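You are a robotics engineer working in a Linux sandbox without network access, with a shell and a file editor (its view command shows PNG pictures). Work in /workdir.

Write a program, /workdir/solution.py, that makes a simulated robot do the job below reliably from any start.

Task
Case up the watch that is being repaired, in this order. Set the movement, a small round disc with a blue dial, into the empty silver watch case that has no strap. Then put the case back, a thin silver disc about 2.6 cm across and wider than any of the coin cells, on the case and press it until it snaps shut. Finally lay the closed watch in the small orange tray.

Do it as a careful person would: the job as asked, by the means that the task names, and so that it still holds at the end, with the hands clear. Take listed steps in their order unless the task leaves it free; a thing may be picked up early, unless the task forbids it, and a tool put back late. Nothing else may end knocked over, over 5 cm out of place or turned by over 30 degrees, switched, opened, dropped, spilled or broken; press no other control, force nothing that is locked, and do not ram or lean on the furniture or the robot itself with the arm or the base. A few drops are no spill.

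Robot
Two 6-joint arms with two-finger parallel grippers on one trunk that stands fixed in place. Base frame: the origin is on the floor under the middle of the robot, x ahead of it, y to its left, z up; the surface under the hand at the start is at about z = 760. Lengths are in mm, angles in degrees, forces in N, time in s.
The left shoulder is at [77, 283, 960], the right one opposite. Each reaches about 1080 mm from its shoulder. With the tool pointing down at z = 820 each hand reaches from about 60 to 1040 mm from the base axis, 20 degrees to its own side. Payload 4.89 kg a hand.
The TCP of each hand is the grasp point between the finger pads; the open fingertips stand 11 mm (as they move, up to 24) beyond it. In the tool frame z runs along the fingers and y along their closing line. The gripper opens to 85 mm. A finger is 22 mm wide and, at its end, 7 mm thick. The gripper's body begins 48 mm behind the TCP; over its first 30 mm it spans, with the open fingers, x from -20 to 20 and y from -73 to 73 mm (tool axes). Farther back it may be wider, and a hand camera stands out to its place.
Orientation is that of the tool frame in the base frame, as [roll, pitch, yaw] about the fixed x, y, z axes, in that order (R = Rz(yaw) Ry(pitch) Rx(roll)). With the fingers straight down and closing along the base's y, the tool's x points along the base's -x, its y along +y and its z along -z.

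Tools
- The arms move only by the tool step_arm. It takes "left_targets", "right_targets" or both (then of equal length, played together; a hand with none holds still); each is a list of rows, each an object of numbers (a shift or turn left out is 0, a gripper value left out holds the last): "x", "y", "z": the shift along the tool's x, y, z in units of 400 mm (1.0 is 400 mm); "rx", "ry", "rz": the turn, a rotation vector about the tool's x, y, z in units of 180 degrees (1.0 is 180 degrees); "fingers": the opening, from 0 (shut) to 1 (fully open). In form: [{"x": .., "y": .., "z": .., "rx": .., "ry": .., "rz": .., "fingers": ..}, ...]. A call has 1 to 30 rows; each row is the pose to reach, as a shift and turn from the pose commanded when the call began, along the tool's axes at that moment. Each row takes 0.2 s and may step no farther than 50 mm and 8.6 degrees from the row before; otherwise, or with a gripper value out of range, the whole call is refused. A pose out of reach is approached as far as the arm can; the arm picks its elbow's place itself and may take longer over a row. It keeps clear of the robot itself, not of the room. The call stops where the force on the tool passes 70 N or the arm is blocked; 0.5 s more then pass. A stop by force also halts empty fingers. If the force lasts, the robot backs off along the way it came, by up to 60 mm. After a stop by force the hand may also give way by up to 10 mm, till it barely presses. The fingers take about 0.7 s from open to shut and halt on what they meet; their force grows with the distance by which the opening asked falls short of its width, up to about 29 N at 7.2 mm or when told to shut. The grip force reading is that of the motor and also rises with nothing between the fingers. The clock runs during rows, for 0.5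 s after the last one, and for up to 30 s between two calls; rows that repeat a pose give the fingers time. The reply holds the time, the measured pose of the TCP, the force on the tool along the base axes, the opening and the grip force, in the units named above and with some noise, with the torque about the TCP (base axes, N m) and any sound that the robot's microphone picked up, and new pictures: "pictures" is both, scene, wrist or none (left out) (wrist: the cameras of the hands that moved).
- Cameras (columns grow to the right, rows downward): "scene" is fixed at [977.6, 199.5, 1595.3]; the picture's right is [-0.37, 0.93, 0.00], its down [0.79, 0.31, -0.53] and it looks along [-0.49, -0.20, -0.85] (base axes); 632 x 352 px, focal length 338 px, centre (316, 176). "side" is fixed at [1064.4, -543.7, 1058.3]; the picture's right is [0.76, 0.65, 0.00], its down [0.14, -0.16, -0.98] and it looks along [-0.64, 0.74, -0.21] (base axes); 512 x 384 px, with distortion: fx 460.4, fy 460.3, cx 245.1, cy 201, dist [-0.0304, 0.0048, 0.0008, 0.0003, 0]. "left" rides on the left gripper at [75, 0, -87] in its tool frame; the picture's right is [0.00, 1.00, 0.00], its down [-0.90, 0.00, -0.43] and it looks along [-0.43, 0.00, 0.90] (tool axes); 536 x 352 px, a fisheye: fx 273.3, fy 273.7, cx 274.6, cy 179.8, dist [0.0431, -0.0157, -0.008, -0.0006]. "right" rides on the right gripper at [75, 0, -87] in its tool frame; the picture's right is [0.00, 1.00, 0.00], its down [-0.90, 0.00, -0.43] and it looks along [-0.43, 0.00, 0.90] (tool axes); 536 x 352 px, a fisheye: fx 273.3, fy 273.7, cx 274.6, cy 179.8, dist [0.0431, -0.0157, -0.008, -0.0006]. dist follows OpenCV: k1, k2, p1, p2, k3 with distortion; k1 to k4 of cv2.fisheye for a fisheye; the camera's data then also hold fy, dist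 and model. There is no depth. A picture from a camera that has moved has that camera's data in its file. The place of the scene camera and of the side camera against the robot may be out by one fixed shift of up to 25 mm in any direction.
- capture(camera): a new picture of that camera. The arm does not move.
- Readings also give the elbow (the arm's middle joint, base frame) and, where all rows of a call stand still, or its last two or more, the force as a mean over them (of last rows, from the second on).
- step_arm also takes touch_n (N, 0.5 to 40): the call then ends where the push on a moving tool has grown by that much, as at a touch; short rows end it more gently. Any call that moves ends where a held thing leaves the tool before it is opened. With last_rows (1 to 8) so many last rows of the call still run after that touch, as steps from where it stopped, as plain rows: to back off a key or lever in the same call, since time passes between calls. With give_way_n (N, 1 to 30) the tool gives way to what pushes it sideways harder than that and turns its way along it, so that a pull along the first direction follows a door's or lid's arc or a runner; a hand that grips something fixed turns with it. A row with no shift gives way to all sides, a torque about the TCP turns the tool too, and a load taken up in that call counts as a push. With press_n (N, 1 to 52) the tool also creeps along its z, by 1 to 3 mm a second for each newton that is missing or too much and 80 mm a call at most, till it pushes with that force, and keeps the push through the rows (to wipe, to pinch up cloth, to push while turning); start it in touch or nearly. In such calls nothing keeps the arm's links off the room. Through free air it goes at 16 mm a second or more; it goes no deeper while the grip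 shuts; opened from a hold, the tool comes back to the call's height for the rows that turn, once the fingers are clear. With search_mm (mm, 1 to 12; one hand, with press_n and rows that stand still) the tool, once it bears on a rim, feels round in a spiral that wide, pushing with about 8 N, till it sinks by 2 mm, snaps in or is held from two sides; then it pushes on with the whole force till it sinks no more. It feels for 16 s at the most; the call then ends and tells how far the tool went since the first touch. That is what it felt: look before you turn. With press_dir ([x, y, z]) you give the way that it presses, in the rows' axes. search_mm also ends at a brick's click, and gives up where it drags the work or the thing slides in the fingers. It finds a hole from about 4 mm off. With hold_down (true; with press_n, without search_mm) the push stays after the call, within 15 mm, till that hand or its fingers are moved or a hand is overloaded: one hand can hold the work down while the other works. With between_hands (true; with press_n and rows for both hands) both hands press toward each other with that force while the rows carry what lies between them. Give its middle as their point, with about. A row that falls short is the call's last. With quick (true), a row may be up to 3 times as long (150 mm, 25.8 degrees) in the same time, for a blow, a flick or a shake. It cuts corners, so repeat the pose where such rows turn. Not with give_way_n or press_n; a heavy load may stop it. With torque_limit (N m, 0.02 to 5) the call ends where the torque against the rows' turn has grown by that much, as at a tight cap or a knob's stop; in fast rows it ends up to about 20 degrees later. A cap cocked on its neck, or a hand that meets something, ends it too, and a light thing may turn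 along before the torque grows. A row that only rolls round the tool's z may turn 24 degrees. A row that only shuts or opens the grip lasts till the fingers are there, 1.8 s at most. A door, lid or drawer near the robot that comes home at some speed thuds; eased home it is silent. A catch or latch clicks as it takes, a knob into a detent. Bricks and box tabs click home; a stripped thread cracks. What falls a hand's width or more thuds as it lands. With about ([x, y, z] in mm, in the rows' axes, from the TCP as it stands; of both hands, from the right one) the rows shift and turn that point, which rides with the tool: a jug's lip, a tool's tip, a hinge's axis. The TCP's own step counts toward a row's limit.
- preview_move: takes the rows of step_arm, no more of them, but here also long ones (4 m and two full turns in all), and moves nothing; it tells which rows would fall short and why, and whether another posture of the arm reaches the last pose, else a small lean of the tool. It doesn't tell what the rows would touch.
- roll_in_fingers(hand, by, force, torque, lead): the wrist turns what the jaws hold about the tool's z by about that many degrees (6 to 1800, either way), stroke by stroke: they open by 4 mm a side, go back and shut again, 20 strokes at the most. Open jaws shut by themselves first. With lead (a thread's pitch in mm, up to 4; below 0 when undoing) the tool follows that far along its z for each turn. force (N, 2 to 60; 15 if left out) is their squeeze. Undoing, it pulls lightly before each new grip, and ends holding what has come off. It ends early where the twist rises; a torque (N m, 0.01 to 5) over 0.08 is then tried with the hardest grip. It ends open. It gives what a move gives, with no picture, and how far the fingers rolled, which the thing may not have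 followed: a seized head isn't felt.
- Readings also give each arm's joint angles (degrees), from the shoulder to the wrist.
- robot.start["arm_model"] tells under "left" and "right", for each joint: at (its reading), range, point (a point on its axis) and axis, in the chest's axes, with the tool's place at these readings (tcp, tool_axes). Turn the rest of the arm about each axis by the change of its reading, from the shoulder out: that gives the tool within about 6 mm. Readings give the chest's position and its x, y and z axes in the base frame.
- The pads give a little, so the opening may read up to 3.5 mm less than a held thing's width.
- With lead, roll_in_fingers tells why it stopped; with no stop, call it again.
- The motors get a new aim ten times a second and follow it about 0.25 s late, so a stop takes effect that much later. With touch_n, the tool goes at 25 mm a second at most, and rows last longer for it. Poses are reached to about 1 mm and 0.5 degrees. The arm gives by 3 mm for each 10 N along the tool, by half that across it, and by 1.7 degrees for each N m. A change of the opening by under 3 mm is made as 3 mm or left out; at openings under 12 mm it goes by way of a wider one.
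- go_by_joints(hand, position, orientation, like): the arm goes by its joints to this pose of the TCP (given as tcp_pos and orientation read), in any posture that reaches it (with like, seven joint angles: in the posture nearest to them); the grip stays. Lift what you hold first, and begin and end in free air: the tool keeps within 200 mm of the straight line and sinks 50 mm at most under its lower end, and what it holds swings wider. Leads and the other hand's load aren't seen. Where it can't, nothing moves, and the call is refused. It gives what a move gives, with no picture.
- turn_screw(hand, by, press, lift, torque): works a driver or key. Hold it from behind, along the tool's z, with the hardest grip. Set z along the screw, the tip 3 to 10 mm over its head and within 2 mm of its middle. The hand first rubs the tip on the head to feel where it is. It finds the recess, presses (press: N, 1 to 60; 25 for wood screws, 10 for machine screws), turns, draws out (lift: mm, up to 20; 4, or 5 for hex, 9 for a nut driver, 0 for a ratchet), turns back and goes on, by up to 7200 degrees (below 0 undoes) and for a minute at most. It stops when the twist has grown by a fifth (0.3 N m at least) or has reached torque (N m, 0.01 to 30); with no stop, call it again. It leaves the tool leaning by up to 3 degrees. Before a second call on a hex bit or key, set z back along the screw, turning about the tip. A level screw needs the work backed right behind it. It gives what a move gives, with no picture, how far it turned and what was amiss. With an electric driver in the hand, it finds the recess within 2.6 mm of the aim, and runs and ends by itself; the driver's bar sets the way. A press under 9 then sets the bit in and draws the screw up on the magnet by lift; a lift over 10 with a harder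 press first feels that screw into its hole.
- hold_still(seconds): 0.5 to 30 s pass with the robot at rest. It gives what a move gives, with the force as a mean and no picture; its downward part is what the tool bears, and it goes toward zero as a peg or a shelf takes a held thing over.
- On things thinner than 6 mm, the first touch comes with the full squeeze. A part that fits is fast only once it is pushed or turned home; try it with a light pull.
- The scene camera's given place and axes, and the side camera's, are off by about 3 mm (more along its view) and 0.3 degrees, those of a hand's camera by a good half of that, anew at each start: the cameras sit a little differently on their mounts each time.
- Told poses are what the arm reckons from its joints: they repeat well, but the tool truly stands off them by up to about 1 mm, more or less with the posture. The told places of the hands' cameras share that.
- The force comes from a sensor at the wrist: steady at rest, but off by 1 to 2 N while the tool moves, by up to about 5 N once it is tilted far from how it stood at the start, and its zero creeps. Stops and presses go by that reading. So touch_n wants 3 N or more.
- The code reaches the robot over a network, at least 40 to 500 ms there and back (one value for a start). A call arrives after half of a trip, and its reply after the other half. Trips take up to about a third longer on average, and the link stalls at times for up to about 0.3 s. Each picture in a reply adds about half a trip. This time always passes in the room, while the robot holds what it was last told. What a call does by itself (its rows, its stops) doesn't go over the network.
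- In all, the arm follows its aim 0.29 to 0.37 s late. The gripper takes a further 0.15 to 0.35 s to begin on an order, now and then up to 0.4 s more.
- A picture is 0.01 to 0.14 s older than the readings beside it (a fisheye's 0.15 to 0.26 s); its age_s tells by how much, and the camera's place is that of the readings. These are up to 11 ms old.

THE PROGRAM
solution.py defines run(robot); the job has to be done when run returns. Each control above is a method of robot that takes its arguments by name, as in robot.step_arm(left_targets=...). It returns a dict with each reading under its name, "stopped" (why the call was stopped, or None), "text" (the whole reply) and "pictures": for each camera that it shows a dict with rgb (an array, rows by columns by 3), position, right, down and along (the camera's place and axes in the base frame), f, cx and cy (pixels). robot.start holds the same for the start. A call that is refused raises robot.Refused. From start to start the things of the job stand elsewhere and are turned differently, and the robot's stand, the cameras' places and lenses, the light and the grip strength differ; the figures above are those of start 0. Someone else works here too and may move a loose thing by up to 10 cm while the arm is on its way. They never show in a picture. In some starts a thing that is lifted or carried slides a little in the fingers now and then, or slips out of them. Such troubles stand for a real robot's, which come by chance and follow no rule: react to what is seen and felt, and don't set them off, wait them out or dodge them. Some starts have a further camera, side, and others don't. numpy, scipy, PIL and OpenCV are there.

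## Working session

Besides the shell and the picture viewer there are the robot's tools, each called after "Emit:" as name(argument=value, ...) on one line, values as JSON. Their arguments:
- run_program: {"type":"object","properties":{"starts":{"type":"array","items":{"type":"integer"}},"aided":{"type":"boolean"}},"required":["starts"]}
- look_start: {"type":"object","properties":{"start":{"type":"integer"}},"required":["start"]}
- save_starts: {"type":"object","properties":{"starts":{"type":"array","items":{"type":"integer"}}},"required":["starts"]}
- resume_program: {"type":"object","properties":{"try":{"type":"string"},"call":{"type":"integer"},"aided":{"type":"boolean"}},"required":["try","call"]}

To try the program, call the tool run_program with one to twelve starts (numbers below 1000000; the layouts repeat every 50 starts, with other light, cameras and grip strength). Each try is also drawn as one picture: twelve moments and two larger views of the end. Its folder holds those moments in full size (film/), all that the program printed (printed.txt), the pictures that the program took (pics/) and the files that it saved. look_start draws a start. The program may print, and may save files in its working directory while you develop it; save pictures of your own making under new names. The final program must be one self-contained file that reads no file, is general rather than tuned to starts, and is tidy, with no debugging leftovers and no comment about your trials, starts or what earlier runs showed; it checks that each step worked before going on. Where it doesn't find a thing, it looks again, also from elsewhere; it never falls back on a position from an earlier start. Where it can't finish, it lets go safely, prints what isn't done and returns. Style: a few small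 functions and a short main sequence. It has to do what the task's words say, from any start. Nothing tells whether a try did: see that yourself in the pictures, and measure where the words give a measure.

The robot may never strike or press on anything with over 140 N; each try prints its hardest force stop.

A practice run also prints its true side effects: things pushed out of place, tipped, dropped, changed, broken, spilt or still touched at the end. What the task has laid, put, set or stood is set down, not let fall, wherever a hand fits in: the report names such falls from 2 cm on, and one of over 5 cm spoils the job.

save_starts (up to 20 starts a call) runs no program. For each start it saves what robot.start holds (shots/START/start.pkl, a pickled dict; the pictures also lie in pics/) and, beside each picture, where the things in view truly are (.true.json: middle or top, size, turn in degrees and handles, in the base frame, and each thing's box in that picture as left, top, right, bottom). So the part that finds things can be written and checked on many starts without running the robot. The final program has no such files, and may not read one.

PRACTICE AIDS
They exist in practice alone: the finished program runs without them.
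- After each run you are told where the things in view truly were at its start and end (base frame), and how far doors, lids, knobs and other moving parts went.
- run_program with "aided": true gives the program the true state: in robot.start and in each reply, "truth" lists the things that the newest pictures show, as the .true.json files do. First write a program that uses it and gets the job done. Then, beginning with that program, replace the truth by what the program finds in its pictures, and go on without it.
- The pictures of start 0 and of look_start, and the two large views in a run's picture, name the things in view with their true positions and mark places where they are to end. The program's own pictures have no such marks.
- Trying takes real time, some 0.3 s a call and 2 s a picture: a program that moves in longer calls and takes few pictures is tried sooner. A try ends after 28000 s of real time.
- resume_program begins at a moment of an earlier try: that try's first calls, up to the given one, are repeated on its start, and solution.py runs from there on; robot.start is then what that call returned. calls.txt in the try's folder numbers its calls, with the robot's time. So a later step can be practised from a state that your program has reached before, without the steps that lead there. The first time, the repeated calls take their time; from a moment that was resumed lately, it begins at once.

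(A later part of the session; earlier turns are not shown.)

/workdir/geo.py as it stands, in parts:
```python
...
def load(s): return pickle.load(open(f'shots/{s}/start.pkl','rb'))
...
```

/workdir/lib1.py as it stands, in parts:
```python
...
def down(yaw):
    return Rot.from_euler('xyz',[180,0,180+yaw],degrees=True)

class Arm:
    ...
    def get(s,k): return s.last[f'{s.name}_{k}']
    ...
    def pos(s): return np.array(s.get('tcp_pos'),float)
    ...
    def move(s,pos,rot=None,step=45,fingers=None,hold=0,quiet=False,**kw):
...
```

View /workdir/v/a.png

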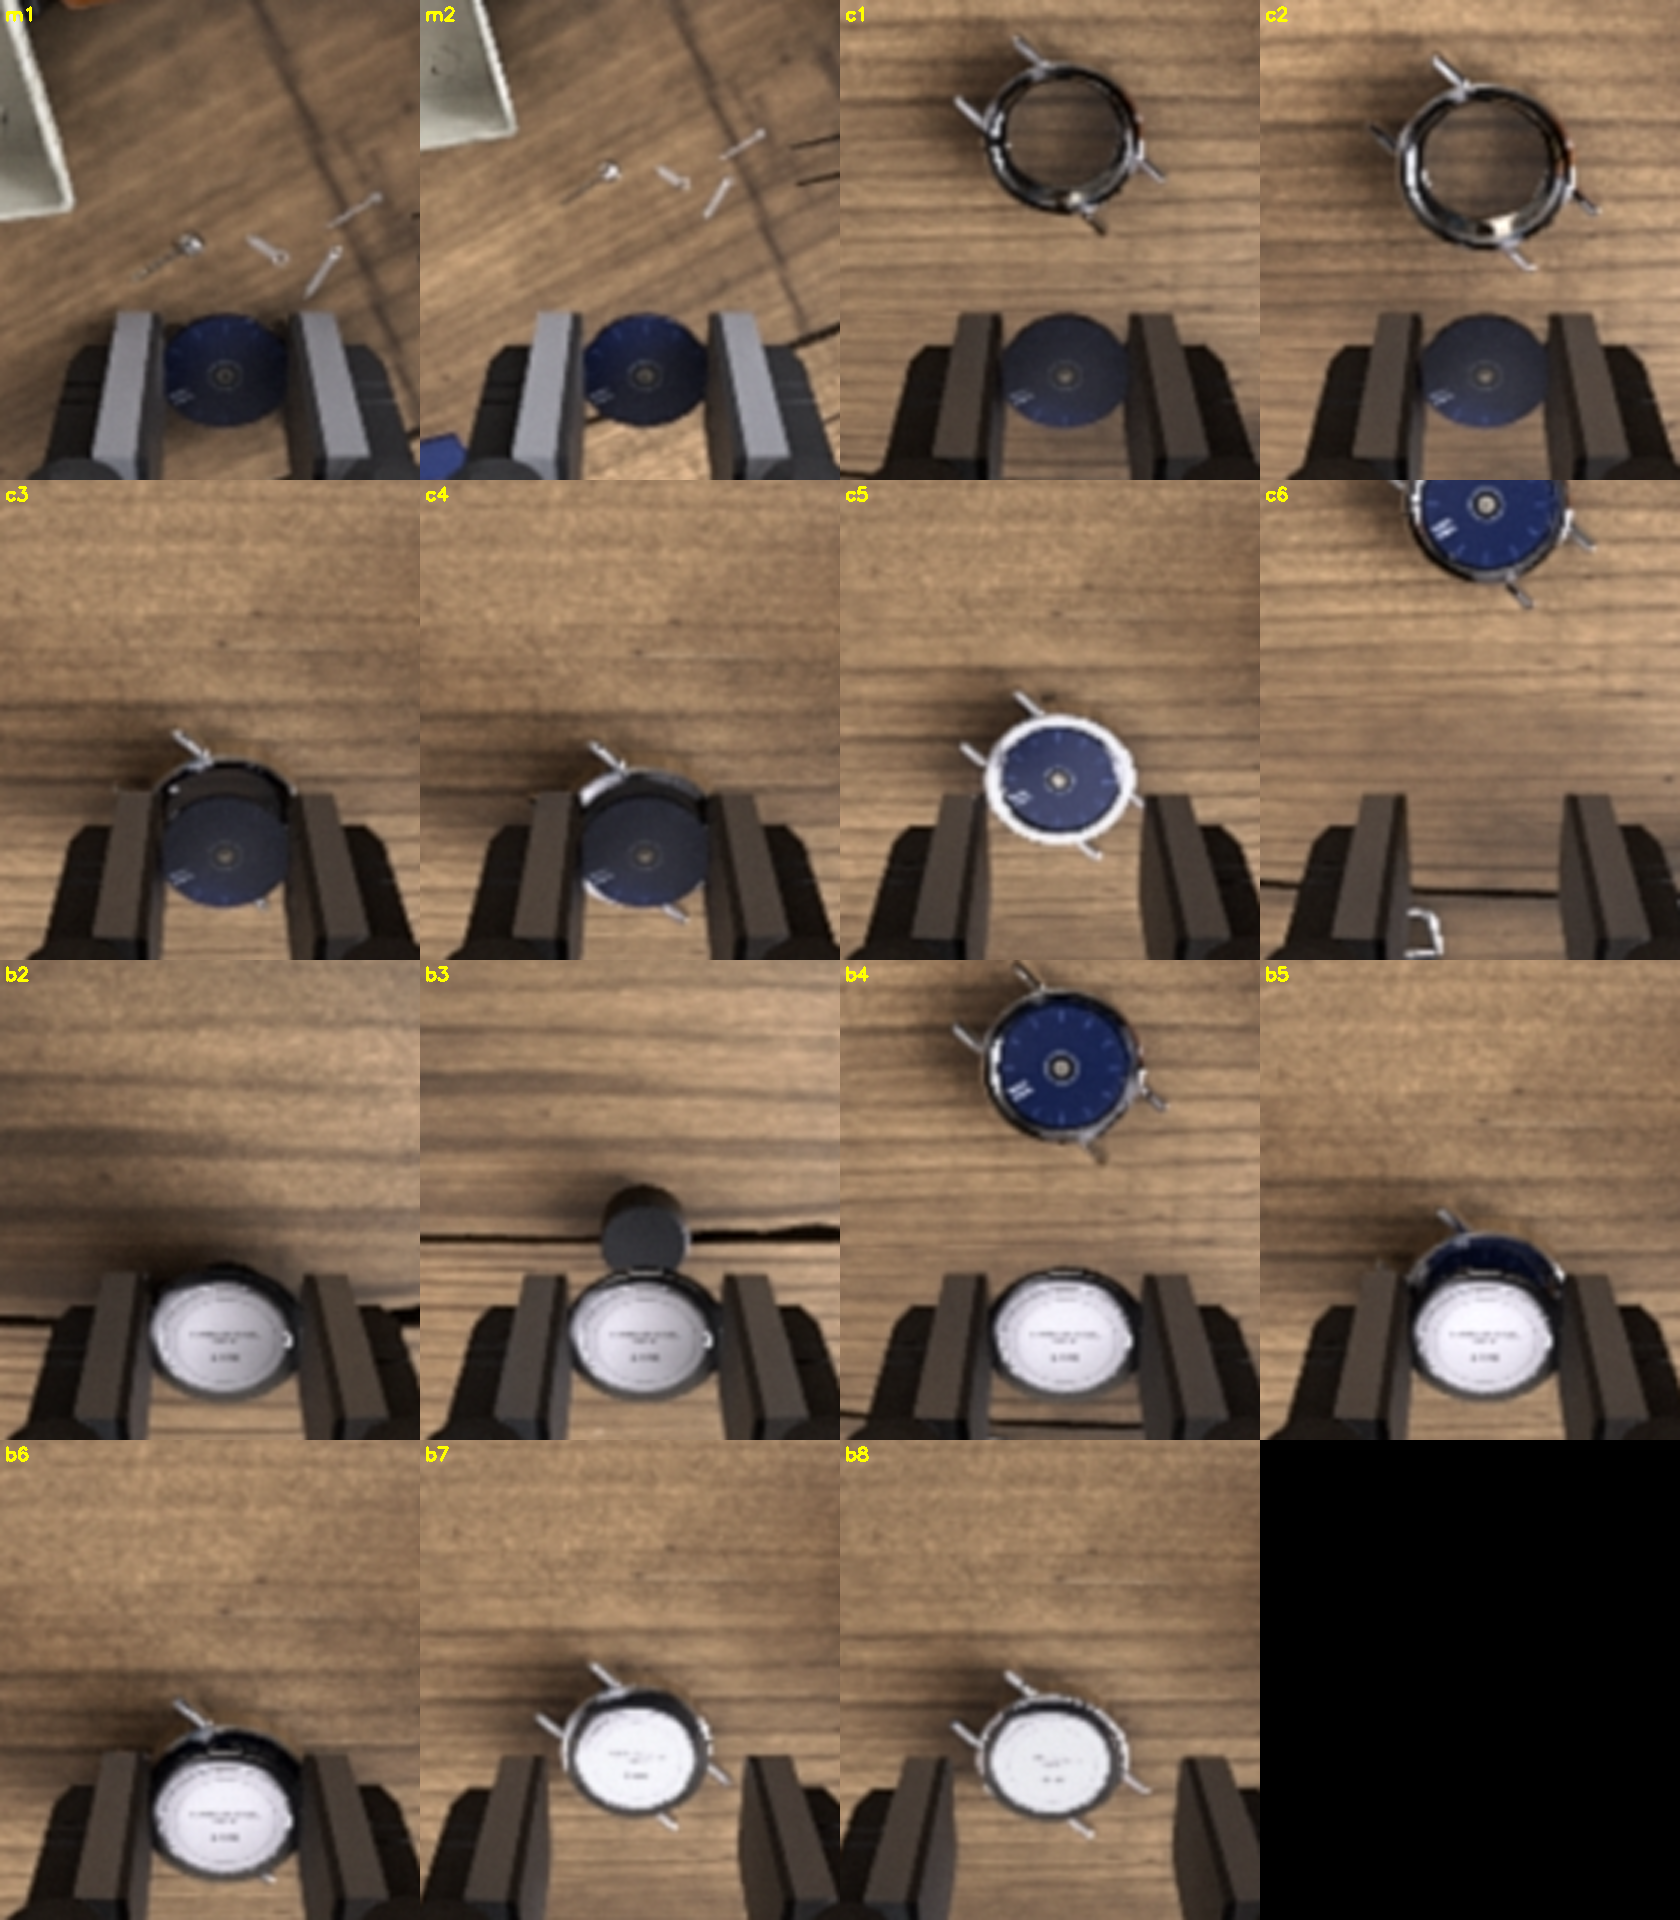

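```bash
cd /workdir && cat > main0.py <<'E'
def run(robot):
    L=Arm(robot,'left')
    L.move([*L.pos[:2],1080],down(0),quiet=True); L.move([400,100,1060],quiet=True); L.move([400,100,830],quiet=True)
    base=np.array([400,100,830.])
    def p(tag): print(tag,'cmd',np.round(L.cp-base,2),'meas',np.round(L.pos-base,2),L.get('orientation'))
    p('arrive')
    for i in range(5): L.move(L.cp,quiet=True);p('same')
    for i in range(3): L.last=robot.hold_still(seconds=0.5);p('still')
    L.move(L.cp,hold=10,quiet=True);p('hold10')
    for ax in (0,1):
        e=np.eye(3)[ax]
        for s in [0.15]*7+[-0.15]*9: L.move(L.cp+e*s,hold=1,quiet=True);p('step')
    for k in range(6):
        a=k*np.pi/3
        L.move(base+[20*np.cos(a),20*np.sin(a),0],quiet=True);L.move(base,hold=2,quiet=True);p(('from',k*60))
    for k in range(4):
        L.move(base+[0,0,10],quiet=True);L.move(base,step=2,hold=2,quiet=True);p('from above')
E
cat lib1.py main0.py > solution.py
```

```text
(no output)
```

Emit:
run_program(starts=[3], aided=true)

```text
start 3: the program ran to its end; ended at 104 s after 64 calls; force stops 0; side effects: none; picture: runs/013_start3/film.png
truly, at the start (base frame, mm): watch movement middle [817.0, 59.0, 762.0], turned 90.0 degrees; watch case well top [433.0, -77.0, 763.0], turned -32.0 degrees; watch case middle [433.0, -77.0, 763.0], turned 46.0 degrees; orange parts tray top [413.0, 24.0, 763.0], turned -56.0 degrees; lid middle [515.0, -425.0, 970.0], turned 90.0 degrees; stopped watch middle [520.0, 280.0, 765.0], turned 176.0 degrees; blue watch short strap middle [518.0, 227.0, 762.0], turned to -0.0 degrees (shut -100.0, open 35.0); eyeglass loupe middle [550.0, -250.0, 776.0], turned 90.0 degrees; blue watch long strap middle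 [526.0, 344.0, 762.0], turned to -0.1 degrees (shut -100.0, open 35.0); water bottle middle [515.0, -425.0, 866.0], turned 90.0 degrees; movement holder middle [525.0, -185.0, 765.0], turned 90.0 degrees; press lever middle [739.0, 216.0, 850.0], turned to 0.0 degrees (shut -59.0, open 7.0); case back middle [365.0, 170.0, 771.0], turned 90.0 degrees; tape roll middle [683.0, -148.0, 784.0], turned 90.0 degrees; cell box lid middle [656.0, 166.0, 781.0], turned to -0.0 degrees (shut 0.0, open 150.0); black cap middle [365.0, 170.0, 765.0], turned 90.0 degrees
truly, at the end (base frame, mm): watch movement middle [817.0, 59.0, 762.0], turned 90.0 degrees; watch case well top [433.0, -77.0, 763.0], turned -32.0 degrees; watch case middle [433.0, -77.0, 763.0], turned 46.0 degrees; orange parts tray top [413.0, 24.0, 763.0], turned -56.0 degrees; case back middle [365.0, 170.0, 771.0], turned 90.0 degrees; parts tray middle [413.0, 24.0, 769.0], turned -60.0 degrees; bar box lid middle [529.0, 0.0, 777.0], turned to -0.0 degrees (shut 0.0, open 170.0); spring bar box middle [528.0, 0.0, 768.0], turned 90.0 degrees; blue watch short strap middle [518.0, 227.0, 762.0], turned to -0.0 degrees (shut -100.0, open 35.0); lid middle [515.0, -425.0, 970.0], turned 90.0 degrees; stopped watch middle [520.0, 280.0, 765.0], turned 176.0 degrees; heart mirror middle [646.0, 101.0, 773.0], turned 90.0 degrees; black watch head middle [635.0, 56.0, 766.0], turned 120.0 degrees; black watch short strap middle [567.0, -92.0, 762.0], turned to 0.6 degrees (shut -100.0, open 35.0); cell box lid middle [656.0, 166.0, 781.0], turned to -0.0 degrees (shut 0.0, open 150.0); cell box middle [656.0, 166.0, 770.0], turned 82.0 degrees
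truly, parts that move: blue watch short strap turns from -100 (shut) to 35 (open) degrees: -0 at the start, -0 to -0 on the way, -0 at the end; blue watch long strap turns from -100 (shut) to 35 (open) degrees: -0.1 at the start, -0.1 to -0.1 on the way, -0.1 at the end; press lever turns from -59 (shut) to 7 (open) degrees: 0 at the start, 0 to 0 on the way, 0 at the end; cell box lid turns from 0 (shut) to 150 (open) degrees: -0 at the start, -0 to -0 on the way, -0 at the end; black watch short strap turns from -100 (shut) to 35 (open) degrees: 0.6 at the start, 0.6 to 0.6 on the way, 0.6 at the end; bar box lid turns from 0 (shut) to 170 (open) degrees: -0 at the start, -0 to -0 on the way, -0 at the end
s [0.9 0.1 0.1] [-180.0, 0.0, 180.0]
step cmd [1.05 0.   0.  ] meas [0.9 0.1 0.1] [-180.0, 0.0, 180.0]
step cmd [0.9 0.  0. ] meas [1.  0.1 0.1] [-180.0, 0.0, 180.0]
step cmd [0.75 0.   0.  ] meas [1.  0.1 0.1] [-180.0, 0.0, 180.0]
step cmd [0.6 0.  0. ] meas [0.9 0.1 0.1] [-180.0, 0.0, 180.0]
step cmd [0.45 0.   0.  ] meas [0.9 0.1 0.1] [-180.0, 0.0, 180.0]
step cmd [0.3 0.  0. ] meas [0.9 0.1 0.1] [-180.0, 0.0, 180.0]
step cmd [0.15 0.   0.  ] meas [1.  0.1 0.1] [-180.0, 0.0, 180.0]
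step cmd [0. 0. 0.] meas [1.  0.1 0.1] [-180.0, 0.0, 180.0]
step cmd [-0.15  0.    0.  ] meas [ 0.3 -0.2  0.2] [-180.0, 0.0, 180.0]
step cmd [-0.3  0.   0. ] meas [ 0.3 -0.2  0.2] [-180.0, 0.0, 180.0]
step cmd [-0.3   0.15  0.  ] meas [ 0.3 -0.2  0.2] [-180.0, 0.0, 180.0]
step cmd [-0.3  0.3  0. ] meas [ 0.3 -0.2  0.2] [-180.0, 0.0, 180.0]
step cmd [-0.3   0.45  0.  ] meas [-0.3  0.8  0. ] [-180.0, 0.0, 180.0]
step cmd [-0.3  0.6  0. ] meas [-0.3  0.7  0. ] [-180.0, 0.0, 180.0]
step cmd [-0.3   0.75  0.  ] meas [-0.3  0.7  0. ] [-180.0, 0.0, 180.0]
step cmd [-0.3  0.9  0. ] meas [0.6 1.4 0.2] [-180.0, 0.0, 180.0]
step cmd [-0.3   1.05  0.  ] meas [0.5 1.3 0.2] [-180.0, 0.0, 180.0]
step cmd [-0.3  0.9  0. ] meas [0.5 1.3 0.2] [-180.0, 0.0, 180.0]
step cmd [-0.3   0.75  0.  ] meas [0.5 1.3 0.2] [-180.0, 0.0, 180.0]
step cmd [-0.3  0.6  0. ] meas [0.5 1.3 0.2] [-180.0, 0.0, 180.0]
step cmd [-0.3   0.45  0.  ] meas [-0.2  0.8  0. ] [-180.0, 0.0, 180.0]
step cmd [-0.3  0.3  0. ] meas [-0.1  0.8  0. ] [-180.0, 0.0, 180.0]
step cmd [-0.3   0.15  0.  ] meas [ 0.  -0.1  0. ] [-180.0, 0.0, 180.0]
step cmd [-0.3  0.   0. ] meas [ 0.  -0.1  0. ] [-180.0, 0.0, 180.0]
step cmd [-0.3  -0.15  0.  ] meas [ 0.  -0.1  0. ] [-180.0, 0.0, 180.0]
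step cmd [-0.3 -0.3  0. ] meas [ 0.1 -0.1  0. ] [-180.0, 0.0, 180.0]
('from', 0) cmd [0. 0. 0.] meas [ 0.6 -0.4  0. ] [-180.0, 0.1, 180.0]
('from', 60) cmd [0. 0. 0.] meas [ 0.8 -0.2  0.1] [-180.0, 0.0, 180.0]
('from', 120) cmd [0. 0. 0.] meas [ 0.5 -0.3 -0.2] [-180.0, 0.0, 180.0]
('from', 180) cmd [0. 0. 0.] meas [0.4 0.1 0. ] [-180.0, 0.0, 180.0]
('from', 240) cmd [0. 0. 0.] meas [0.1 0.2 0.2] [-180.0, 0.0, 180.0]
('from', 300) cmd [0. 0. 0.] meas [ 0.3  0.  -0.2] [-180.0, 0.0, 180.0]
from above cmd [0. 0. 0.] meas [ 0.3  0.1 -0.3] [-180.0, 0.0, 180.0]
from above cmd [0. 0. 0.] meas [ 0.5  0.  -0.1] [-180.0, 0.0, 180.0]
from above cmd [0. 0. 0.] meas [0.5 0.1 0.3] [-180.0, 0.0, 180.0]
from above cmd [0. 0. 0.] meas [ 0.6 -0.2  0.2] [-180.0, 0.0, 180.0]
```

```bash
cd /workdir && head -18 runs/013_start3/printed.txt; cat > main0.py <<'E'
def run(robot):
    L=Arm(robot,'left')
    L.move([*L.pos[:2],1080],down(0),quiet=True); L.move([400,100,1060],quiet=True); L.move([400,100,830],quiet=True)
    def rows(way):
        r=[dict(zip('xyz',map(float,L.cr.inv().apply(p-L.cp)/400))) for p in way]
        L.last=robot.step_arm(left_targets=r);L.cp=way[-1]
    for base in ([400,100,830.],[450,-120,830.],[300,250,830.]):
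      base=np.array(base)
      for name,ups in (('4/1',[4,4,3,2,1,0,0,0]),('3/.5',[3,3,2.5,2,1.5,1,.5,0,0,0]),('fast',[5,5,0,0,0])):
        L.move(base+[0,0,10],quiet=True);aim=base.copy();out=[]
        for k in range(7):
            rows([aim+[0,0,u] for u in ups]);e=L.pos-base;out.append('%4.1f %4.1f %4.1f'%tuple(e));aim=aim-e*(0.7 if k==0 else 0.4)
        print(name,' | '.join(out))
E
cat lib1.py main0.py > solution.py
```

```text
arrive cmd [0. 0. 0.] meas [ 0.3 -0.2  0.4] [-180.0, 0.0, 180.0]
same cmd [0. 0. 0.] meas [ 0.2 -0.3  0.2] [-180.0, 0.0, 180.0]
same cmd [0. 0. 0.] meas [ 0.2 -0.3  0.2] [-180.0, 0.0, 180.0]
same cmd [0. 0. 0.] meas [ 0.2 -0.3  0.2] [-180.0, 0.0, 180.0]
same cmd [0. 0. 0.] meas [ 0.2 -0.3  0.2] [-180.0, 0.0, 180.0]
same cmd [0. 0. 0.] meas [ 0.2 -0.3  0.2] [-180.0, 0.0, 180.0]
still cmd [0. 0. 0.] meas [ 0.2 -0.3  0.2] [-180.0, 0.0, 180.0]
still cmd [0. 0. 0.] meas [ 0.2 -0.3  0.2] [-180.0, 0.0, 180.0]
still cmd [0. 0. 0.] meas [ 0.2 -0.3  0.2] [-180.0, 0.0, 180.0]
hold10 cmd [0. 0. 0.] meas [ 0.2 -0.2  0.2] [-180.0, 0.0, 180.0]
step cmd [0.15 0.   0.  ] meas [ 0.2 -0.2  0.2] [-180.0, 0.0, 180.0]
step cmd [0.3 0.  0. ] meas [ 0.2 -0.2  0.2] [-180.0, 0.0, 180.0]
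step cmd [0.45 0.   0.  ] meas [ 0.2 -0.2  0.2] [-180.0, 0.0, 180.0]
step cmd [0.6 0.  0. ] meas [ 0.2 -0.2  0.2] [-180.0, 0.0, 180.0]
step cmd [0.75 0.   0.  ] meas [1.  0.1 0. ] [-180.0, 0.0, 180.0]
step cmd [0.9 0.  0. ] meas [0.9 0.1 0.1] [-180.0, 0.0, 180.0]
step cmd [1.05 0.   0.  ] meas [0.9 0.1 0.1] [-180.0, 0.0, 180.0]
step cmd [0.9 0.  0. ] meas [1.  0.1 0.1] [-180.0, 0.0, 180.0]
```

Emit:
run_program(starts=[3], aided=true)

```text
start 3: the program ran to its end; ended at 189 s after 75 calls; force stops 0; side effects: none; picture: runs/014_start3/film.png
truly, at the start (base frame, mm): watch movement middle [817.0, 59.0, 762.0], turned 90.0 degrees; watch case well top [433.0, -77.0, 763.0], turned -32.0 degrees; watch case middle [433.0, -77.0, 763.0], turned 46.0 degrees; orange parts tray top [413.0, 24.0, 763.0], turned -56.0 degrees; lid middle [515.0, -425.0, 970.0], turned 90.0 degrees; stopped watch middle [520.0, 280.0, 765.0], turned 176.0 degrees; blue watch short strap middle [518.0, 227.0, 762.0], turned to -0.0 degrees (shut -100.0, open 35.0); eyeglass loupe middle [550.0, -250.0, 776.0], turned 90.0 degrees; blue watch long strap middle [526.0, 344.0, 762.0], turned to -0.1 degrees (shut -100.0, open 35.0); water bottle middle [515.0, -425.0, 866.0], turned 90.0 degrees; movement holder middle [525.0, -185.0, 765.0], turned 90.0 degrees; press lever middle [739.0, 216.0, 850.0], turned to 0.0 degrees (shut -59.0, open 7.0); case back middle [365.0, 170.0, 771.0], turned 90.0 degrees; tape roll middle [683.0, -148.0, 784.0], turned 90.0 degrees; cell box lid middle [656.0, 166.0, 781.0], turned to -0.0 degrees (shut 0.0, open 150.0); black cap middle [365.0, 170.0, 765.0], turned 90.0 degrees
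truly, at the end (base frame, mm): watch movement middle [817.0, 59.0, 762.0], turned 90.0 degrees; watch case well top [364.0, -125.0, 763.0], turned -36.0 degrees; watch case middle [364.0, -125.0, 763.0], turned 42.0 degrees; orange parts tray top [413.0, 24.0, 763.0], turned -56.0 degrees; case back middle [365.0, 170.0, 771.0], turned 90.0 degrees; black cap middle [365.0, 170.0, 765.0], turned 90.0 degrees; lid middle [515.0, -425.0, 970.0], turned 90.0 degrees; blue watch short strap middle [518.0, 227.0, 762.0], turned to -0.0 degrees (shut -100.0, open 35.0); stopped watch middle [520.0, 280.0, 765.0], turned 176.0 degrees; blue watch long strap middle [526.0, 344.0, 762.0], turned to -0.1 degrees (shut -100.0, open 35.0); parts tray middle [413.0, 24.0, 769.0], turned -60.0 degrees; eyeglass loupe middle [550.0, -250.0, 776.0], turned 90.0 degrees; water bottle middle [515.0, -425.0, 866.0], turned 90.0 degrees; movement holder middle [525.0, -185.0, 765.0], turned 90.0 degrees; tape roll middle [683.0, -148.0, 784.0], turned 90.0 degrees; display stand middle [697.0, -175.0, 794.0], turned 52.0 degrees
truly, parts that move: blue watch short strap turns from -100 (shut) to 35 (open) degrees: -0 at the start, -0 to -0 on the way, -0 at the end; blue watch long strap turns from -100 (shut) to 35 (open) degrees: -0.1 at the start, -0.1 to -0.1 on the way, -0.1 at the end; press lever turns from -59 (shut) to 7 (open) degrees: 0 at the start, 0 to 0 on the way, 0 at the end; cell box lid turns from 0 (shut) to 150 (open) degrees: -0 at the start, -0 to -0 on the way, -0 at the end; black watch short strap turns from -100 (shut) to 35 (open) degrees: 0.6 at the start, 0.6 to 0.6 on the way, 0.6 at the end; bar box lid turns from 0 (shut) to 170 (open) degrees: -0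 at the start, -0 to -0 on the way, -0 at the end
4/1  0.3 -0.2 -0.4 |  0.2 -0.2  0.0 |  0.0  0.2  0.0 |  0.1  0.2  0.1 |  0.2  0.1  0.1 |  0.2  0.1  0.1 |  0.5 -0.1  0.5
3/.5  0.3 -0.1  0.5 |  0.3 -0.1  0.0 |  0.4 -0.1  0.1 |  0.2  0.0  0.0 | -0.2 -0.2 -0.2 | -0.2 -0.2 -0.1 | -0.1 -0.3  0.2
fast -0.2 -0.1 -0.1 |  0.8  0.4 -0.4 | -0.2 -0.4  0.3 | -0.1 -0.4  0.3 | -0.1  0.4 -0.2 |  0.1  0.3  0.2 |  0.3  0.2  0.1
4/1  0.3 -0.1  0.0 |  0.3 -0.2  0.3 |  0.3  0.1  0.1 |  0.3  0.0  0.0 |  0.1  0.7  0.6 |  0.3  0.0 -0.1 | -0.2 -0.3 -0.1
3/.5  0.9  0.1  1.0 |  0.1 -0.3 -0.4 | -0.1 -0.2  0.1 | -0.2  0.2  0.2 | -0.2  0.2  0.2 | -0.2  0.1 -0.6 | -0.1  0.0 -0.1
fast  1.1  0.6  0.6 |  0.1  0.0 -0.3 |  0.2  0.0 -0.2 |  0.2  0.0  0.2 | -0.1 -0.3 -0.1 | -0.1 -0.4 -0.1 | -0.4  0.5 -0.3
4/1  1.0  0.1  0.5 | -0.2 -0.2 -0.3 | -0.3 -0.2 -0.4 | -0.1 -0.5  0.4 | -0.6  0.6  0.2 |  0.0 -0.4  0.1 |  0.1  0.5 -0.2
3/.5  0.2 -0.2  0.0 |  0.1 -0.2  0.4 |  0.1 -0.2 -0.4 |  0.6  0.2  0.0 |  0.5  0.2  0.5 | -0.3 -0.3 -0.2 |  0.4  0.3  0.2
fast  0.5  0.2  0.0 | -0.4 -0.2 -0.1 |  0.6  0.1  0.3 | -0.2 -0.4  0.0 |  0.7  0.1  0.1 | -0.5 -0.4 -0.1 |  0.2  0.5 -0.1
```

```bash
cd /workdir
python - <<'E'
from geo import *
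import numpy as np
for s in range(40):
    a=load(s);print(s,a['left_tcp_pos'],a['left_orientation'],a['right_tcp_pos'],a['right_orientation']) if s%4==0 or abs(a['left_orientation'][1])>0.3 or abs(abs(a['left_orientation'][2])-180)>0.5 else 0
print([(j['range']) for j in a['arm_model']['left']['joints']] if 'joints' in a['arm_model']['left'] else a['arm_model']['left'])
E
```

```text
0 [714.5, 365.5, 984.0] [180.0, 0.0, 180.0] [675.5, -235.4, 1027.2] [-180.0, 0.0, -179.9]
4 [501.7, 511.6, 1014.1] [179.9, 0.1, 179.9] [644.6, -51.8, 961.5] [-180.0, 0.0, -180.0]
8 [480.1, 443.1, 1017.6] [-180.0, 0.0, 180.0] [556.8, -64.9, 1062.8] [-180.0, 0.0, -180.0]
12 [572.1, 261.6, 955.5] [180.0, 0.0, 180.0] [564.5, -220.6, 1044.1] [-179.9, 0.0, 180.0]
16 [695.0, 274.5, 1033.8] [-180.0, 0.0, 180.0] [603.0, -231.2, 1035.0] [180.0, 0.0, 180.0]
20 [540.7, 256.6, 962.7] [180.0, 0.1, -180.0] [535.3, -164.6, 1044.4] [-180.0, 0.0, 180.0]
24 [682.7, 384.3, 1014.0] [-180.0, 0.0, -179.9] [572.1, -175.0, 1013.5] [179.9, 0.0, -179.9]
28 [677.9, 363.1, 1052.2] [180.0, 0.0, -180.0] [662.7, -200.3, 1017.3] [180.0, 0.0, -180.0]
32 [549.9, 290.3, 979.6] [180.0, 0.0, -180.0] [543.1, -138.7, 977.3] [180.0, 0.0, -180.0]
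36 [561.7, 223.3, 1061.4] [-180.0, -0.1, 180.0] [522.7, -204.1, 1046.3] [180.0, 0.1, -180.0]
{'at': [0.47, 9.34, 0.0, 91.75, 101.1, 89.97, 0.49], 'range': [[-170.0, 170.0], [-95.0, 112.0], [0.0, 0.0], [2.0, 164.0], [-66.0, 273.0], [-170.0, 170.0], [-175.0, 175.0]], 'point': [[60.0, 420.0, 0.0], [58.9, 282.0, 0.0], [58.9, 282.0, 0.0], [128.9, 412.4, 419.4], [513.6, 409.3, 344.0], [512.5, 282.3, 344.0], [612.5, 281.4, 244.0]], 'axis': [[0.0, 0.0, -1.0], [0.0082, 1.0, 0.0], [0.0, 0.0, 0.0], [0.0082, 1.0, 0.0], [-0.0082, -1.0, 0.0], [1.0, -0.0082, 0.0002], [-0.0002, 0.0006, 1.0]], 'slides': [False, False, False, False, False, False, False], 'tcp': [612.6, 281.3, 101.9], 'tool_axes': [[-1.0, -0.0005, -0.0002], [-0.0005, 1.0, -0.0006], [0.0002, -0.0006, -1.0]]}
```

```bash
cd /workdir && cat > core.py <<'E'
"""Case up a watch: movement into the case, back pressed shut, closed watch into the orange tray."""
import cv2
import numpy as np
from scipy import ndimage, optimize
from scipy.spatial.transform import Rotation

TABLE = 760.0
TRAVEL = 1060.0
TIP = 24.3          # the nearly shut fingertips stand this far beyond the TCP
FINGER_ROW = 200    # the fingers show below this row of a hand camera's picture
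UP = np.array([0.0, 0.0, 1.0])


class Trouble(Exception):
    """A step went wrong and may be tried again."""


def heading(yaw):
    return np.array([np.cos(np.radians(yaw)), np.sin(np.radians(yaw))])


def blur(image, sigma):
    return cv2.GaussianBlur(np.asarray(image, np.float32), (0, 0), sigma)


def grid(centre, z, half, step):
    """Points of a level square; rows run along x and columns along y."""
    ticks = np.arange(-round(half / step), round(half / step) + 1) * step
    x, y = np.meshgrid(centre[0] + ticks, centre[1] + ticks, indexing='ij')
    return np.stack([x, y, np.full_like(x, z, dtype=float)], -1)


def rings(centre, z, radii, count=90):
    """Points on level circles; rows go round and columns outward."""
    x, y = heading(np.arange(count) * 360 / count)[..., None] * radii
    return np.stack([centre[0] + x, centre[1] + y, np.full_like(x, z)], -1)


class View:
    """A hand camera's picture; fix is the turn (degrees) and shift (mm) that correct its told place."""

    def __init__(self, picture, fix):
        self.picture = picture
        told = np.column_stack([picture['right'], picture['down'], picture['along']])
        self.axes = told @ Rotation.from_rotvec(fix[:3], degrees=True).as_matrix()
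        self.eye = np.asarray(picture['position']) + told @ fix[3:]

    def pixels(self, points):
        p = self.picture
        x, y, z = np.moveaxis((points - self.eye) @ self.axes, -1, 0)
        r = np.hypot(x, y) + 1e-9
        angle = np.minimum(np.arctan2(r, z), 1.3)
        bent = angle * (1 + sum(k * angle ** (2 * i + 2) for i, k in enumerate(p['dist'])))
        return p['cx'] + p['f'] * bent * x / r, p['cy'] + p['fy'] * bent * y / r

    def sample(self, points, rows=FINGER_ROW):
        """Colours at the points, and which of them lie in the picture above the given row."""
        p = self.picture
        u, v = self.pixels(points)
        colours = cv2.remap(p['rgb'].astype(np.float32), u.astype(np.float32), v.astype(np.float32),
                            cv2.INTER_CUBIC, borderMode=cv2.BORDER_REPLICATE)
        in_lens = np.hypot(u - p['cx'], v - p['cy']) < p['f']
        return np.maximum(colours, 0), in_lens & (u > 1) & (u < p['rgb'].shape[1] - 2) & (v > 1) & (v < rows)

    def on_level(self, rays, z):
        """Where rays, given in the camera's axes, meet the height z."""
        rays = rays @ self.axes.T
        return self.eye[:2] + rays[:, :2] * (z - self.eye[2]) / rays[:, 2:]


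def grain(colours):
    """Fine texture as a grey picture, free of light and shade."""
    grey = np.log(colours.mean(-1) + 10)
    fine = blur(grey, 0.8) - blur(grey, 5)
    return np.clip(128 + 45 * fine / np.sqrt(blur(fine ** 2, 12) + 1e-4), 0, 255).astype(np.uint8)


def grain_matches(first, second, step=0.6):
    """Rays of two views that meet the same specks of the table."""
    plane = grid(first.eye + [30, 0, 0], TABLE, 110, step)
    (a, in_a), (b, in_b) = first.sample(plane), second.sample(plane)
    shared = cv2.erode((in_a & in_b).astype(np.uint8), np.ones((25, 25)))
    specks = cv2.goodFeaturesToTrack(grain(a), 300, 0.01, 8, mask=shared, blockSize=15)
    moved, found, error = cv2.calcOpticalFlowPyrLK(grain(a), grain(b), specks, None, winSize=(25, 25), maxLevel=2)
    good = (found[:, 0] == 1) & (error[:, 0] < 25)
    return [(plane[0, 0] + step * np.c_[cells[good, 0, ::-1], np.zeros(good.sum())] - view.eye) @ view.axes
            for cells, view in ((specks, first), (moved, second))]


def fit_camera(pictures):
    """The correction under which the table's grain lies in the same place in all pictures, and its misfit."""
    def gaps(fix):
        return np.concatenate([(View(pictures[0], fix).on_level(a, TABLE) - View(p, fix).on_level(b, TABLE)).ravel()
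                               for p, (a, b) in zip(pictures[1:], matches)])

    fix = np.zeros(6)
    for _ in range(2):
        matches = [grain_matches(View(pictures[0], fix), View(p, fix)) for p in pictures[1:]]
        fix = optimize.least_squares(gaps, fix, loss='cauchy', f_scale=0.2).x
    return fix, np.median(np.abs(gaps(fix)))


def warmth(colours):
    """How far each colour lies from grey toward the orange of wood."""
    return colours @ np.array([0.75, 0.25, -1.0], np.float32)


def fit_circle(view, guess, z, radius, reach=3.0, arcs=None, slack=0.5):
    """Centre and radius of the outline between a grey or blue disc and the wood, and the share of it seen."""
    step = 0.1
    radii = radius + np.arange(-reach - 2, reach + 2, step)
    angles = np.arange(90) * 4
    used = np.ones(90, bool) if arcs is None else np.abs(np.sin(np.radians(angles - arcs))) < 0.75
    basis = np.c_[heading(angles).T, np.ones(90)][used]
    centre = np.array(guess[:2], float)
    for span in (reach, 0.6):
        colours, seen = view.sample(rings(centre, z, radii), FINGER_ROW if arcs is None else 300)
        warm = warmth(colours)
        edge = ndimage.gaussian_filter(warm, (1, 3), order=(0, 1), mode=('wrap', 'nearest')) * seen / step
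        edge = edge[used] / max(np.median(warm[used, -10:]), 10)
        shifts = np.arange(-span, span + 0.01, 0.15)
        trials = np.stack(np.meshgrid(shifts, shifts, np.arange(-slack, slack + 0.01, 0.25)), -1).reshape(-1, 3)
        index = np.clip(np.rint((radius + trials @ basis.T - radii[0]) / step).astype(int), 0, len(radii) - 1)
        best = trials[np.minimum(edge, 0.5)[np.arange(len(basis)), index].mean(1).argmax()]
        near = np.maximum(edge, 0) ** 2 * (np.abs(radii - radius - (basis @ best)[:, None]) < 1.2)
        found = near @ radii / (near.sum(1) + 1e-9) - radius
        weight = np.minimum(np.sqrt(near.max(1)) / 0.4, 1)
        fit = optimize.least_squares(lambda q: weight * (basis @ q - found), best, loss='cauchy', f_scale=0.15).x
        centre = centre + fit[:2]
    return centre, radius + fit[2], np.mean((np.abs(basis @ fit - found) < 0.35) & (weight > 0.3))


class Hand:
    """One arm with its camera. The tool always points straight down; yaw 0 closes along y."""

    def __init__(self, robot, side):
        self.robot, self.side, self.reply = robot, side, robot.start
        self.sign = 1 if side == 'left' else -1
        self.fix = np.zeros(6)
        self.floor = None

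    def read(self, name):
        return self.reply[f'{self.side}_{name}']

    @property
    def place(self):
        return np.array(self.read('tcp_pos'), float)

    @property
    def yaw(self):
        return self.read('orientation')[2] % 360 - 180

    def within_reach(self, place):
        """The nearest point at that height that the arm can get to."""
        base = np.array([60.0, 420.0 * self.sign])
        way = np.asarray(place[:2]) - base
        limit = np.sqrt(808 ** 2 - (place[2] - 718) ** 2) + 100
        return np.r_[base + way * min(1, limit / np.linalg.norm(way)), place[2]]

    def step(self, path, fingers=None, **options):
        """One call; each row of the path is a shift in the base frame and a turn, from where the hand is."""
        ahead, aside = heading(self.yaw), heading(self.yaw + 90)
        rows = [dict(x=-(p[:2] @ ahead) / 400, y=p[:2] @ aside / 400, z=-p[2] / 400, rz=-p[3] / 180)
                for p in np.array(path, float)]
        if fingers is not None:
            rows = [dict(row, fingers=fingers / 85) for row in rows]
        self.reply = self.robot.step_arm(**{f'{self.side}_targets': rows}, **options)
        return self.reply['stopped']

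    def go(self, place, yaw=None, pace=45.0, rest=0, **options):
        """A straight move; returns why it was stopped, if it was."""
        goal = np.r_[self.within_reach(place), self.yaw if yaw is None else yaw]
        while True:
            way = goal - np.r_[self.place, self.yaw]
            count = int(np.ceil(max(np.linalg.norm(way[:3]) / pace, abs(way[3]) / 8, 1)))
            path = [way * min(i / count, 1) for i in range(1, count + rest + 1)]
            stopped = self.step(path[:30], **options)
            if stopped or len(path) <= 30:
                return stopped

    def settle(self, place):
        """Comes down on the place again and again until the joints' stickiness leaves little error."""
        self.go(place + 3 * UP, pace=10)
        self.go(place, pace=1, rest=2)
        for attempt in range(15):
            error = place - self.place
            if np.linalg.norm(error * [1, 1, 0.6]) < 0.25 + 0.02 * attempt:
                break
            self.step([[*(0.6 * error + lift * UP), 0] for lift in (3, 3, 2, 1, 0, 0, 0)])

    def touch(self, lowest):
        """Feels straight down; returns the TCP's height at the touch, or None."""
        if self.go([*self.place[:2], lowest], pace=0.5, touch_n=3):
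            return self.place[2] + 0.3 * max(self.read('force')[2], 0)

    def grip(self, opening):
        self.step([np.zeros(4)], fingers=opening)
        return self.read('width')

    def look(self, place=None, yaw=None):
        self.go(self.place if place is None else place, yaw, rest=3)
        return View(self.robot.capture(camera=self.side)['pictures'][self.side], self.fix)

    def calibrate(self, spot):
        """Corrects the camera's place on the table's grain, and feels the table's height."""
        self.go([*spot, TRAVEL], 0, fingers=26)
        poses = (([0, 0, 70], 0), ([0, 0, 70], -60), ([0, 0, 70], 60), ([-50, 0, 70], 0), ([-20, 0, 140], 0))
        self.go([*spot, TABLE + 70])
        self.fix, misfit = fit_camera([self.look(np.r_[spot, TABLE] + shift, yaw).picture for shift, yaw in poses])
        self.go([*spot, TABLE + TIP + 6])
        self.floor = self.touch(TABLE + TIP - 4)
        self.go([*spot, TABLE + 70])
        print('calibrated', self.fix.round(2), round(misfit, 3), self.floor)
E
cat > dbg.py <<'E'


import pickle
class Spy:
    def __init__(s,robot): s.r=robot;s.start=robot.start;s.Refused=robot.Refused;s.T={t['name']:t for t in robot.start.get('truth',[])};s.n=0;s.verbose=True
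    def __getattr__(s,k):
        def f(**kw):
            r=getattr(s.r,k)(**kw);s.n+=1
            for t in r.get('truth',[]): s.T[t['name']]=t
            if k=='capture': pickle.dump(dict(pic=r['pictures'][kw['camera']],T=dict(s.T),last={k:v for k,v in s.last.items() if k not in('pictures','truth')}),open(f'snap_{s.n}.pkl','wb'))
            else:
                s.last=r
                heard=[l for l in r['text'].split('\n') if l.startswith('heard')]
                if heard or (r['stopped'] and 'as was asked' not in r['stopped']): print('   !!',s.n,r['stopped'],heard)
            return r
        return f
    def at(s,n): t=s.T[n];return np.array(t.get('centre',t.get('top')),float)
    def tell(s,tag,*names):
        print('   T',s.n,tag,' | '.join(f"{n[-8:]} {s.T[n]['centre']} y{s.T[n]['yaw']} t{s.T[n]['tilt']} {s.T[n]['foot_top_z']}" for n in names if n in s.T))
MOV,CASE,BACK,TRAY='watch movement','watch case','case back','orange parts tray'
np.set_printoptions(precision=2,suppress=True)
E
cat > exp.py <<'E'
def measure(h,guess,z,r,yaw,off,height):
    v=h.look([*(guess[:2]+off*heading(yaw)),height],yaw)
    c,rr,sh=fit_circle(v,guess,z,r,reach=4);print('measured',c,round(rr,2),round(sh,2));return c,v
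def run(robot):
    R=Spy(robot);L=Hand(R,'left');H=Hand(R,'right')
    for h in (L,H): h.go([*h.place[:2],1080])
    H.go([330,-680,1100])
    L.calibrate(np.array([300.,100]))
    L.go([*L.place[:2],950]);m=R.at(MOV)
    L.go([*m[:2],950],-30);L.look();m=R.at(MOV);R.tell('m',MOV)
    m,v=measure(L,m,763,10.65,-30,0,830)
    m,v=measure(L,m,763,10.65,-30,10,805)
    L.go([*m,790],pace=10,rest=1);print('at',L.place)
    t=L.touch(779);print('touch',t,L.place,L.read('force'))
    print('w',L.grip(0),L.place,L.read('force'));grasp=L.place;print('expected offset along',(m-grasp[:2])@heading(-30),'aside',(m-grasp[:2])@heading(60))
    L.go(L.place+15*UP,pace=3);L.go([*L.place[:2],950])
    c=R.at(CASE);L.go([*c[:2],950],0);L.look();c=R.at(CASE);yaw=0
    for off,z in ((45,815),(36,800),(33,797)):
        c,v=measure(L,c,765.5,13.55,yaw,off,z);R.tell('c',MOV,CASE)
        zz=L.place[2]-L.floor+763-(grasp[2]-t)
        p,rr,sh=fit_circle(v,L.place,zz,10.65,arcs=yaw);print('  in hand',p-L.place[:2],round(rr,2),round(sh,2))
    print(dict(c=c.tolist(),o=(p-L.place[:2]).tolist(),fix=L.fix.tolist(),floor=L.floor),R.n)
E
cat core.py dbg.py exp.py > solution.py
```

```text
(no output)
```

Emit:
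run_program(starts=[3], aided=true)

```text
start 3: the program ran to its end; ended at 78 s after 40 calls; force stops 0; side effects: movement is still touched; picture: runs/015_start3/film.png
truly, at the start (base frame, mm): watch movement middle [817.0, 59.0, 762.0], turned 90.0 degrees; watch case well top [433.0, -77.0, 763.0], turned -32.0 degrees; watch case middle [433.0, -77.0, 763.0], turned 46.0 degrees; orange parts tray top [413.0, 24.0, 763.0], turned -56.0 degrees; lid middle [515.0, -425.0, 970.0], turned 90.0 degrees; stopped watch middle [520.0, 280.0, 765.0], turned 176.0 degrees; blue watch short strap middle [518.0, 227.0, 762.0], turned to -0.0 degrees (shut -100.0, open 35.0); eyeglass loupe middle [550.0, -250.0, 776.0], turned 90.0 degrees; blue watch long strap middle [526.0, 344.0, 762.0], turned to -0.1 degrees (shut -100.0, open 35.0); water bottle middle [515.0, -425.0, 866.0], turned 90.0 degrees; movement holder middle [525.0, -185.0, 765.0], turned 90.0 degrees; press lever middle [739.0, 216.0, 850.0], turned to 0.0 degrees (shut -59.0, open 7.0); case back middle [365.0, 170.0, 771.0], turned 90.0 degrees; tape roll middle [683.0, -148.0, 784.0], turned 90.0 degrees; cell box lid middle [656.0, 166.0, 781.0], turned to -0.0 degrees (shut 0.0, open 150.0); black cap middle [365.0, 170.0, 765.0], turned 90.0 degrees
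truly, at the end (base frame, mm): watch movement middle [465.0, -78.0, 775.0], turned 120.0 degrees; watch case well top [433.0, -77.0, 763.0], turned -32.0 degrees; watch case middle [433.0, -77.0, 763.0], turned 46.0 degrees; orange parts tray top [413.0, 24.0, 763.0], turned -56.0 degrees; bar box lid middle [529.0, 0.0, 777.0], turned to -0.0 degrees (shut 0.0, open 170.0); spring bar box middle [528.0, 0.0, 768.0], turned 90.0 degrees; black watch short strap middle [567.0, -92.0, 762.0], turned to 0.6 degrees (shut -100.0, open 35.0); parts tray middle [413.0, 24.0, 769.0], turned -60.0 degrees; movement holder middle [525.0, -185.0, 765.0], turned 90.0 degrees; black chronograph middle [624.0, -81.0, 766.0], turned 99.0 degrees; eyeglass loupe middle [550.0, -250.0, 776.0], turned 90.0 degrees; strap buckle middle [666.0, -20.0, 764.0], turned 100.0 degrees; bracelet watch middle [670.0, 15.0, 773.0], turned 28.0 degrees; black watch head middle [635.0, 56.0, 766.0], turned 120.0 degrees; tape roll middle [683.0, -148.0, 784.0], turned 90.0 degrees; mesh strap middle [692.0, -79.0, 764.0], turned 70.0 degrees
truly, parts that move: blue watch short strap turns from -100 (shut) to 35 (open) degrees: -0 at the start, -0 to -0 on the way, -0 at the end; blue watch long strap turns from -100 (shut) to 35 (open) degrees: -0.1 at the start, -0.1 to -0.1 on the way, -0.1 at the end; press lever turns from -59 (shut) to 7 (open) degrees: 0 at the start, 0 to 0 on the way, 0 at the end; cell box lid turns from 0 (shut) to 150 (open) degrees: -0 at the start, -0 to -0 on the way, -0 at the end; black watch short strap turns from -100 (shut) to 35 (open) degrees: 0.6 at the start, 0.6 to 0.6 on the way, 0.6 at the end; press ram slides from -14 (shut) to 2 (open) mm: 0 at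 the start, 0 to 0 on the way, 0 at the end; tester arm turns from 0 (shut) to 36 (open) degrees: -0 at the start, -0 to -0 on the way, -0 at the end; cleaner cover turns from 0 (shut) to 100 (open) degrees: -0 at the start, -0 to -0 on the way, -0 at the end
calibrated [-0.12  0.03  0.18 -2.55  0.31 -0.88] 0.077 784.19
   T 22 m movement [817.0, 59.0, 762.0] y90.0 t0 [760.0, 765.0]
measured [817.43  57.84] 10.73 1.0
measured [816.96  58.26] 10.62 0.82
at [817.1  58.3 790. ]
touch 784.28 [817.1  58.1 784.1] [0.8, 0.0, 0.6]
w 21.2 [817.1  58.1 784.4] [0.0, -0.8, 0.8]
expected offset along -0.20083448941183485 aside 0.06321605701628379
measured [432.83 -77.49] 13.55 0.83
   T 36 c movement [477.0, -77.0, 793.0] y120.0 t0 [791.0, 796.0] | tch case [433.0, -77.0, 763.0] y46.0 t0 [760.0, 767.0]
  in hand [-0.37 -0.78] 10.85 0.82
measured [432.94 -77.44] 13.66 0.71
   T 38 c movement [468.0, -78.0, 778.0] y120.0 t0 [775.0, 780.0] | tch case [433.0, -77.0, 763.0] y46.0 t0 [760.0, 767.0]
  in hand [-0.66 -0.62] 10.85 1.0
measured [433.07 -77.33] 13.7 0.71
   T 40 c movement [465.0, -78.0, 775.0] y120.0 t0 [773.0, 778.0] | tch case [433.0, -77.0, 763.0] y46.0 t0 [760.0, 767.0]
  in hand [-0.33 -0.64] 10.82 1.0
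{'c': [433.06683948330084, -77.33356637679566], 'o': [-0.3266726070375512, -0.6357002907076037], 'fix': [-0.12058016487926349, 0.030375371385002795, 0.17855414091218835, -2.5454098684404407, 0.31306514041641836, -0.8826887591826507], 'floor': np.float64(784.19)} 40
```

```bash
cd /workdir && cat > exp.py <<'E'
D=np.array([0.0,0.0]);OPEN=25
def run(robot):
    R=Spy(robot);L=Hand(R,'left');R.last=None
    L.reply=robot.hold_still(seconds=0.5)
    L.fix=np.array([-0.12058016487926349, 0.030375371385002795, 0.17855414091218835, -2.5454098684404407, 0.31306514041641836, -0.8826887591826507]);L.floor=784.19
    c=np.array([433.0,-77.4]);o=np.array([-0.4,-0.65]);p=c-o+D
    L.go([*p,795],pace=10,rest=1);t=L.touch(786);print('touch',t,L.place)
    L.settle(np.r_[p,t+0.7]);print('err',L.place-np.r_[p,t+0.7],L.read('force'))
    print(L.grip(OPEN),L.place);L.go(L.place+10*UP,pace=3)
    v=L.look([*(c+[45,0]),810]);R.tell('after',MOV,CASE)
    print('case',fit_circle(v,c,765.5,13.55))
E
cat core.py dbg.py exp.py > solution.py
```

```text
(no output)
```

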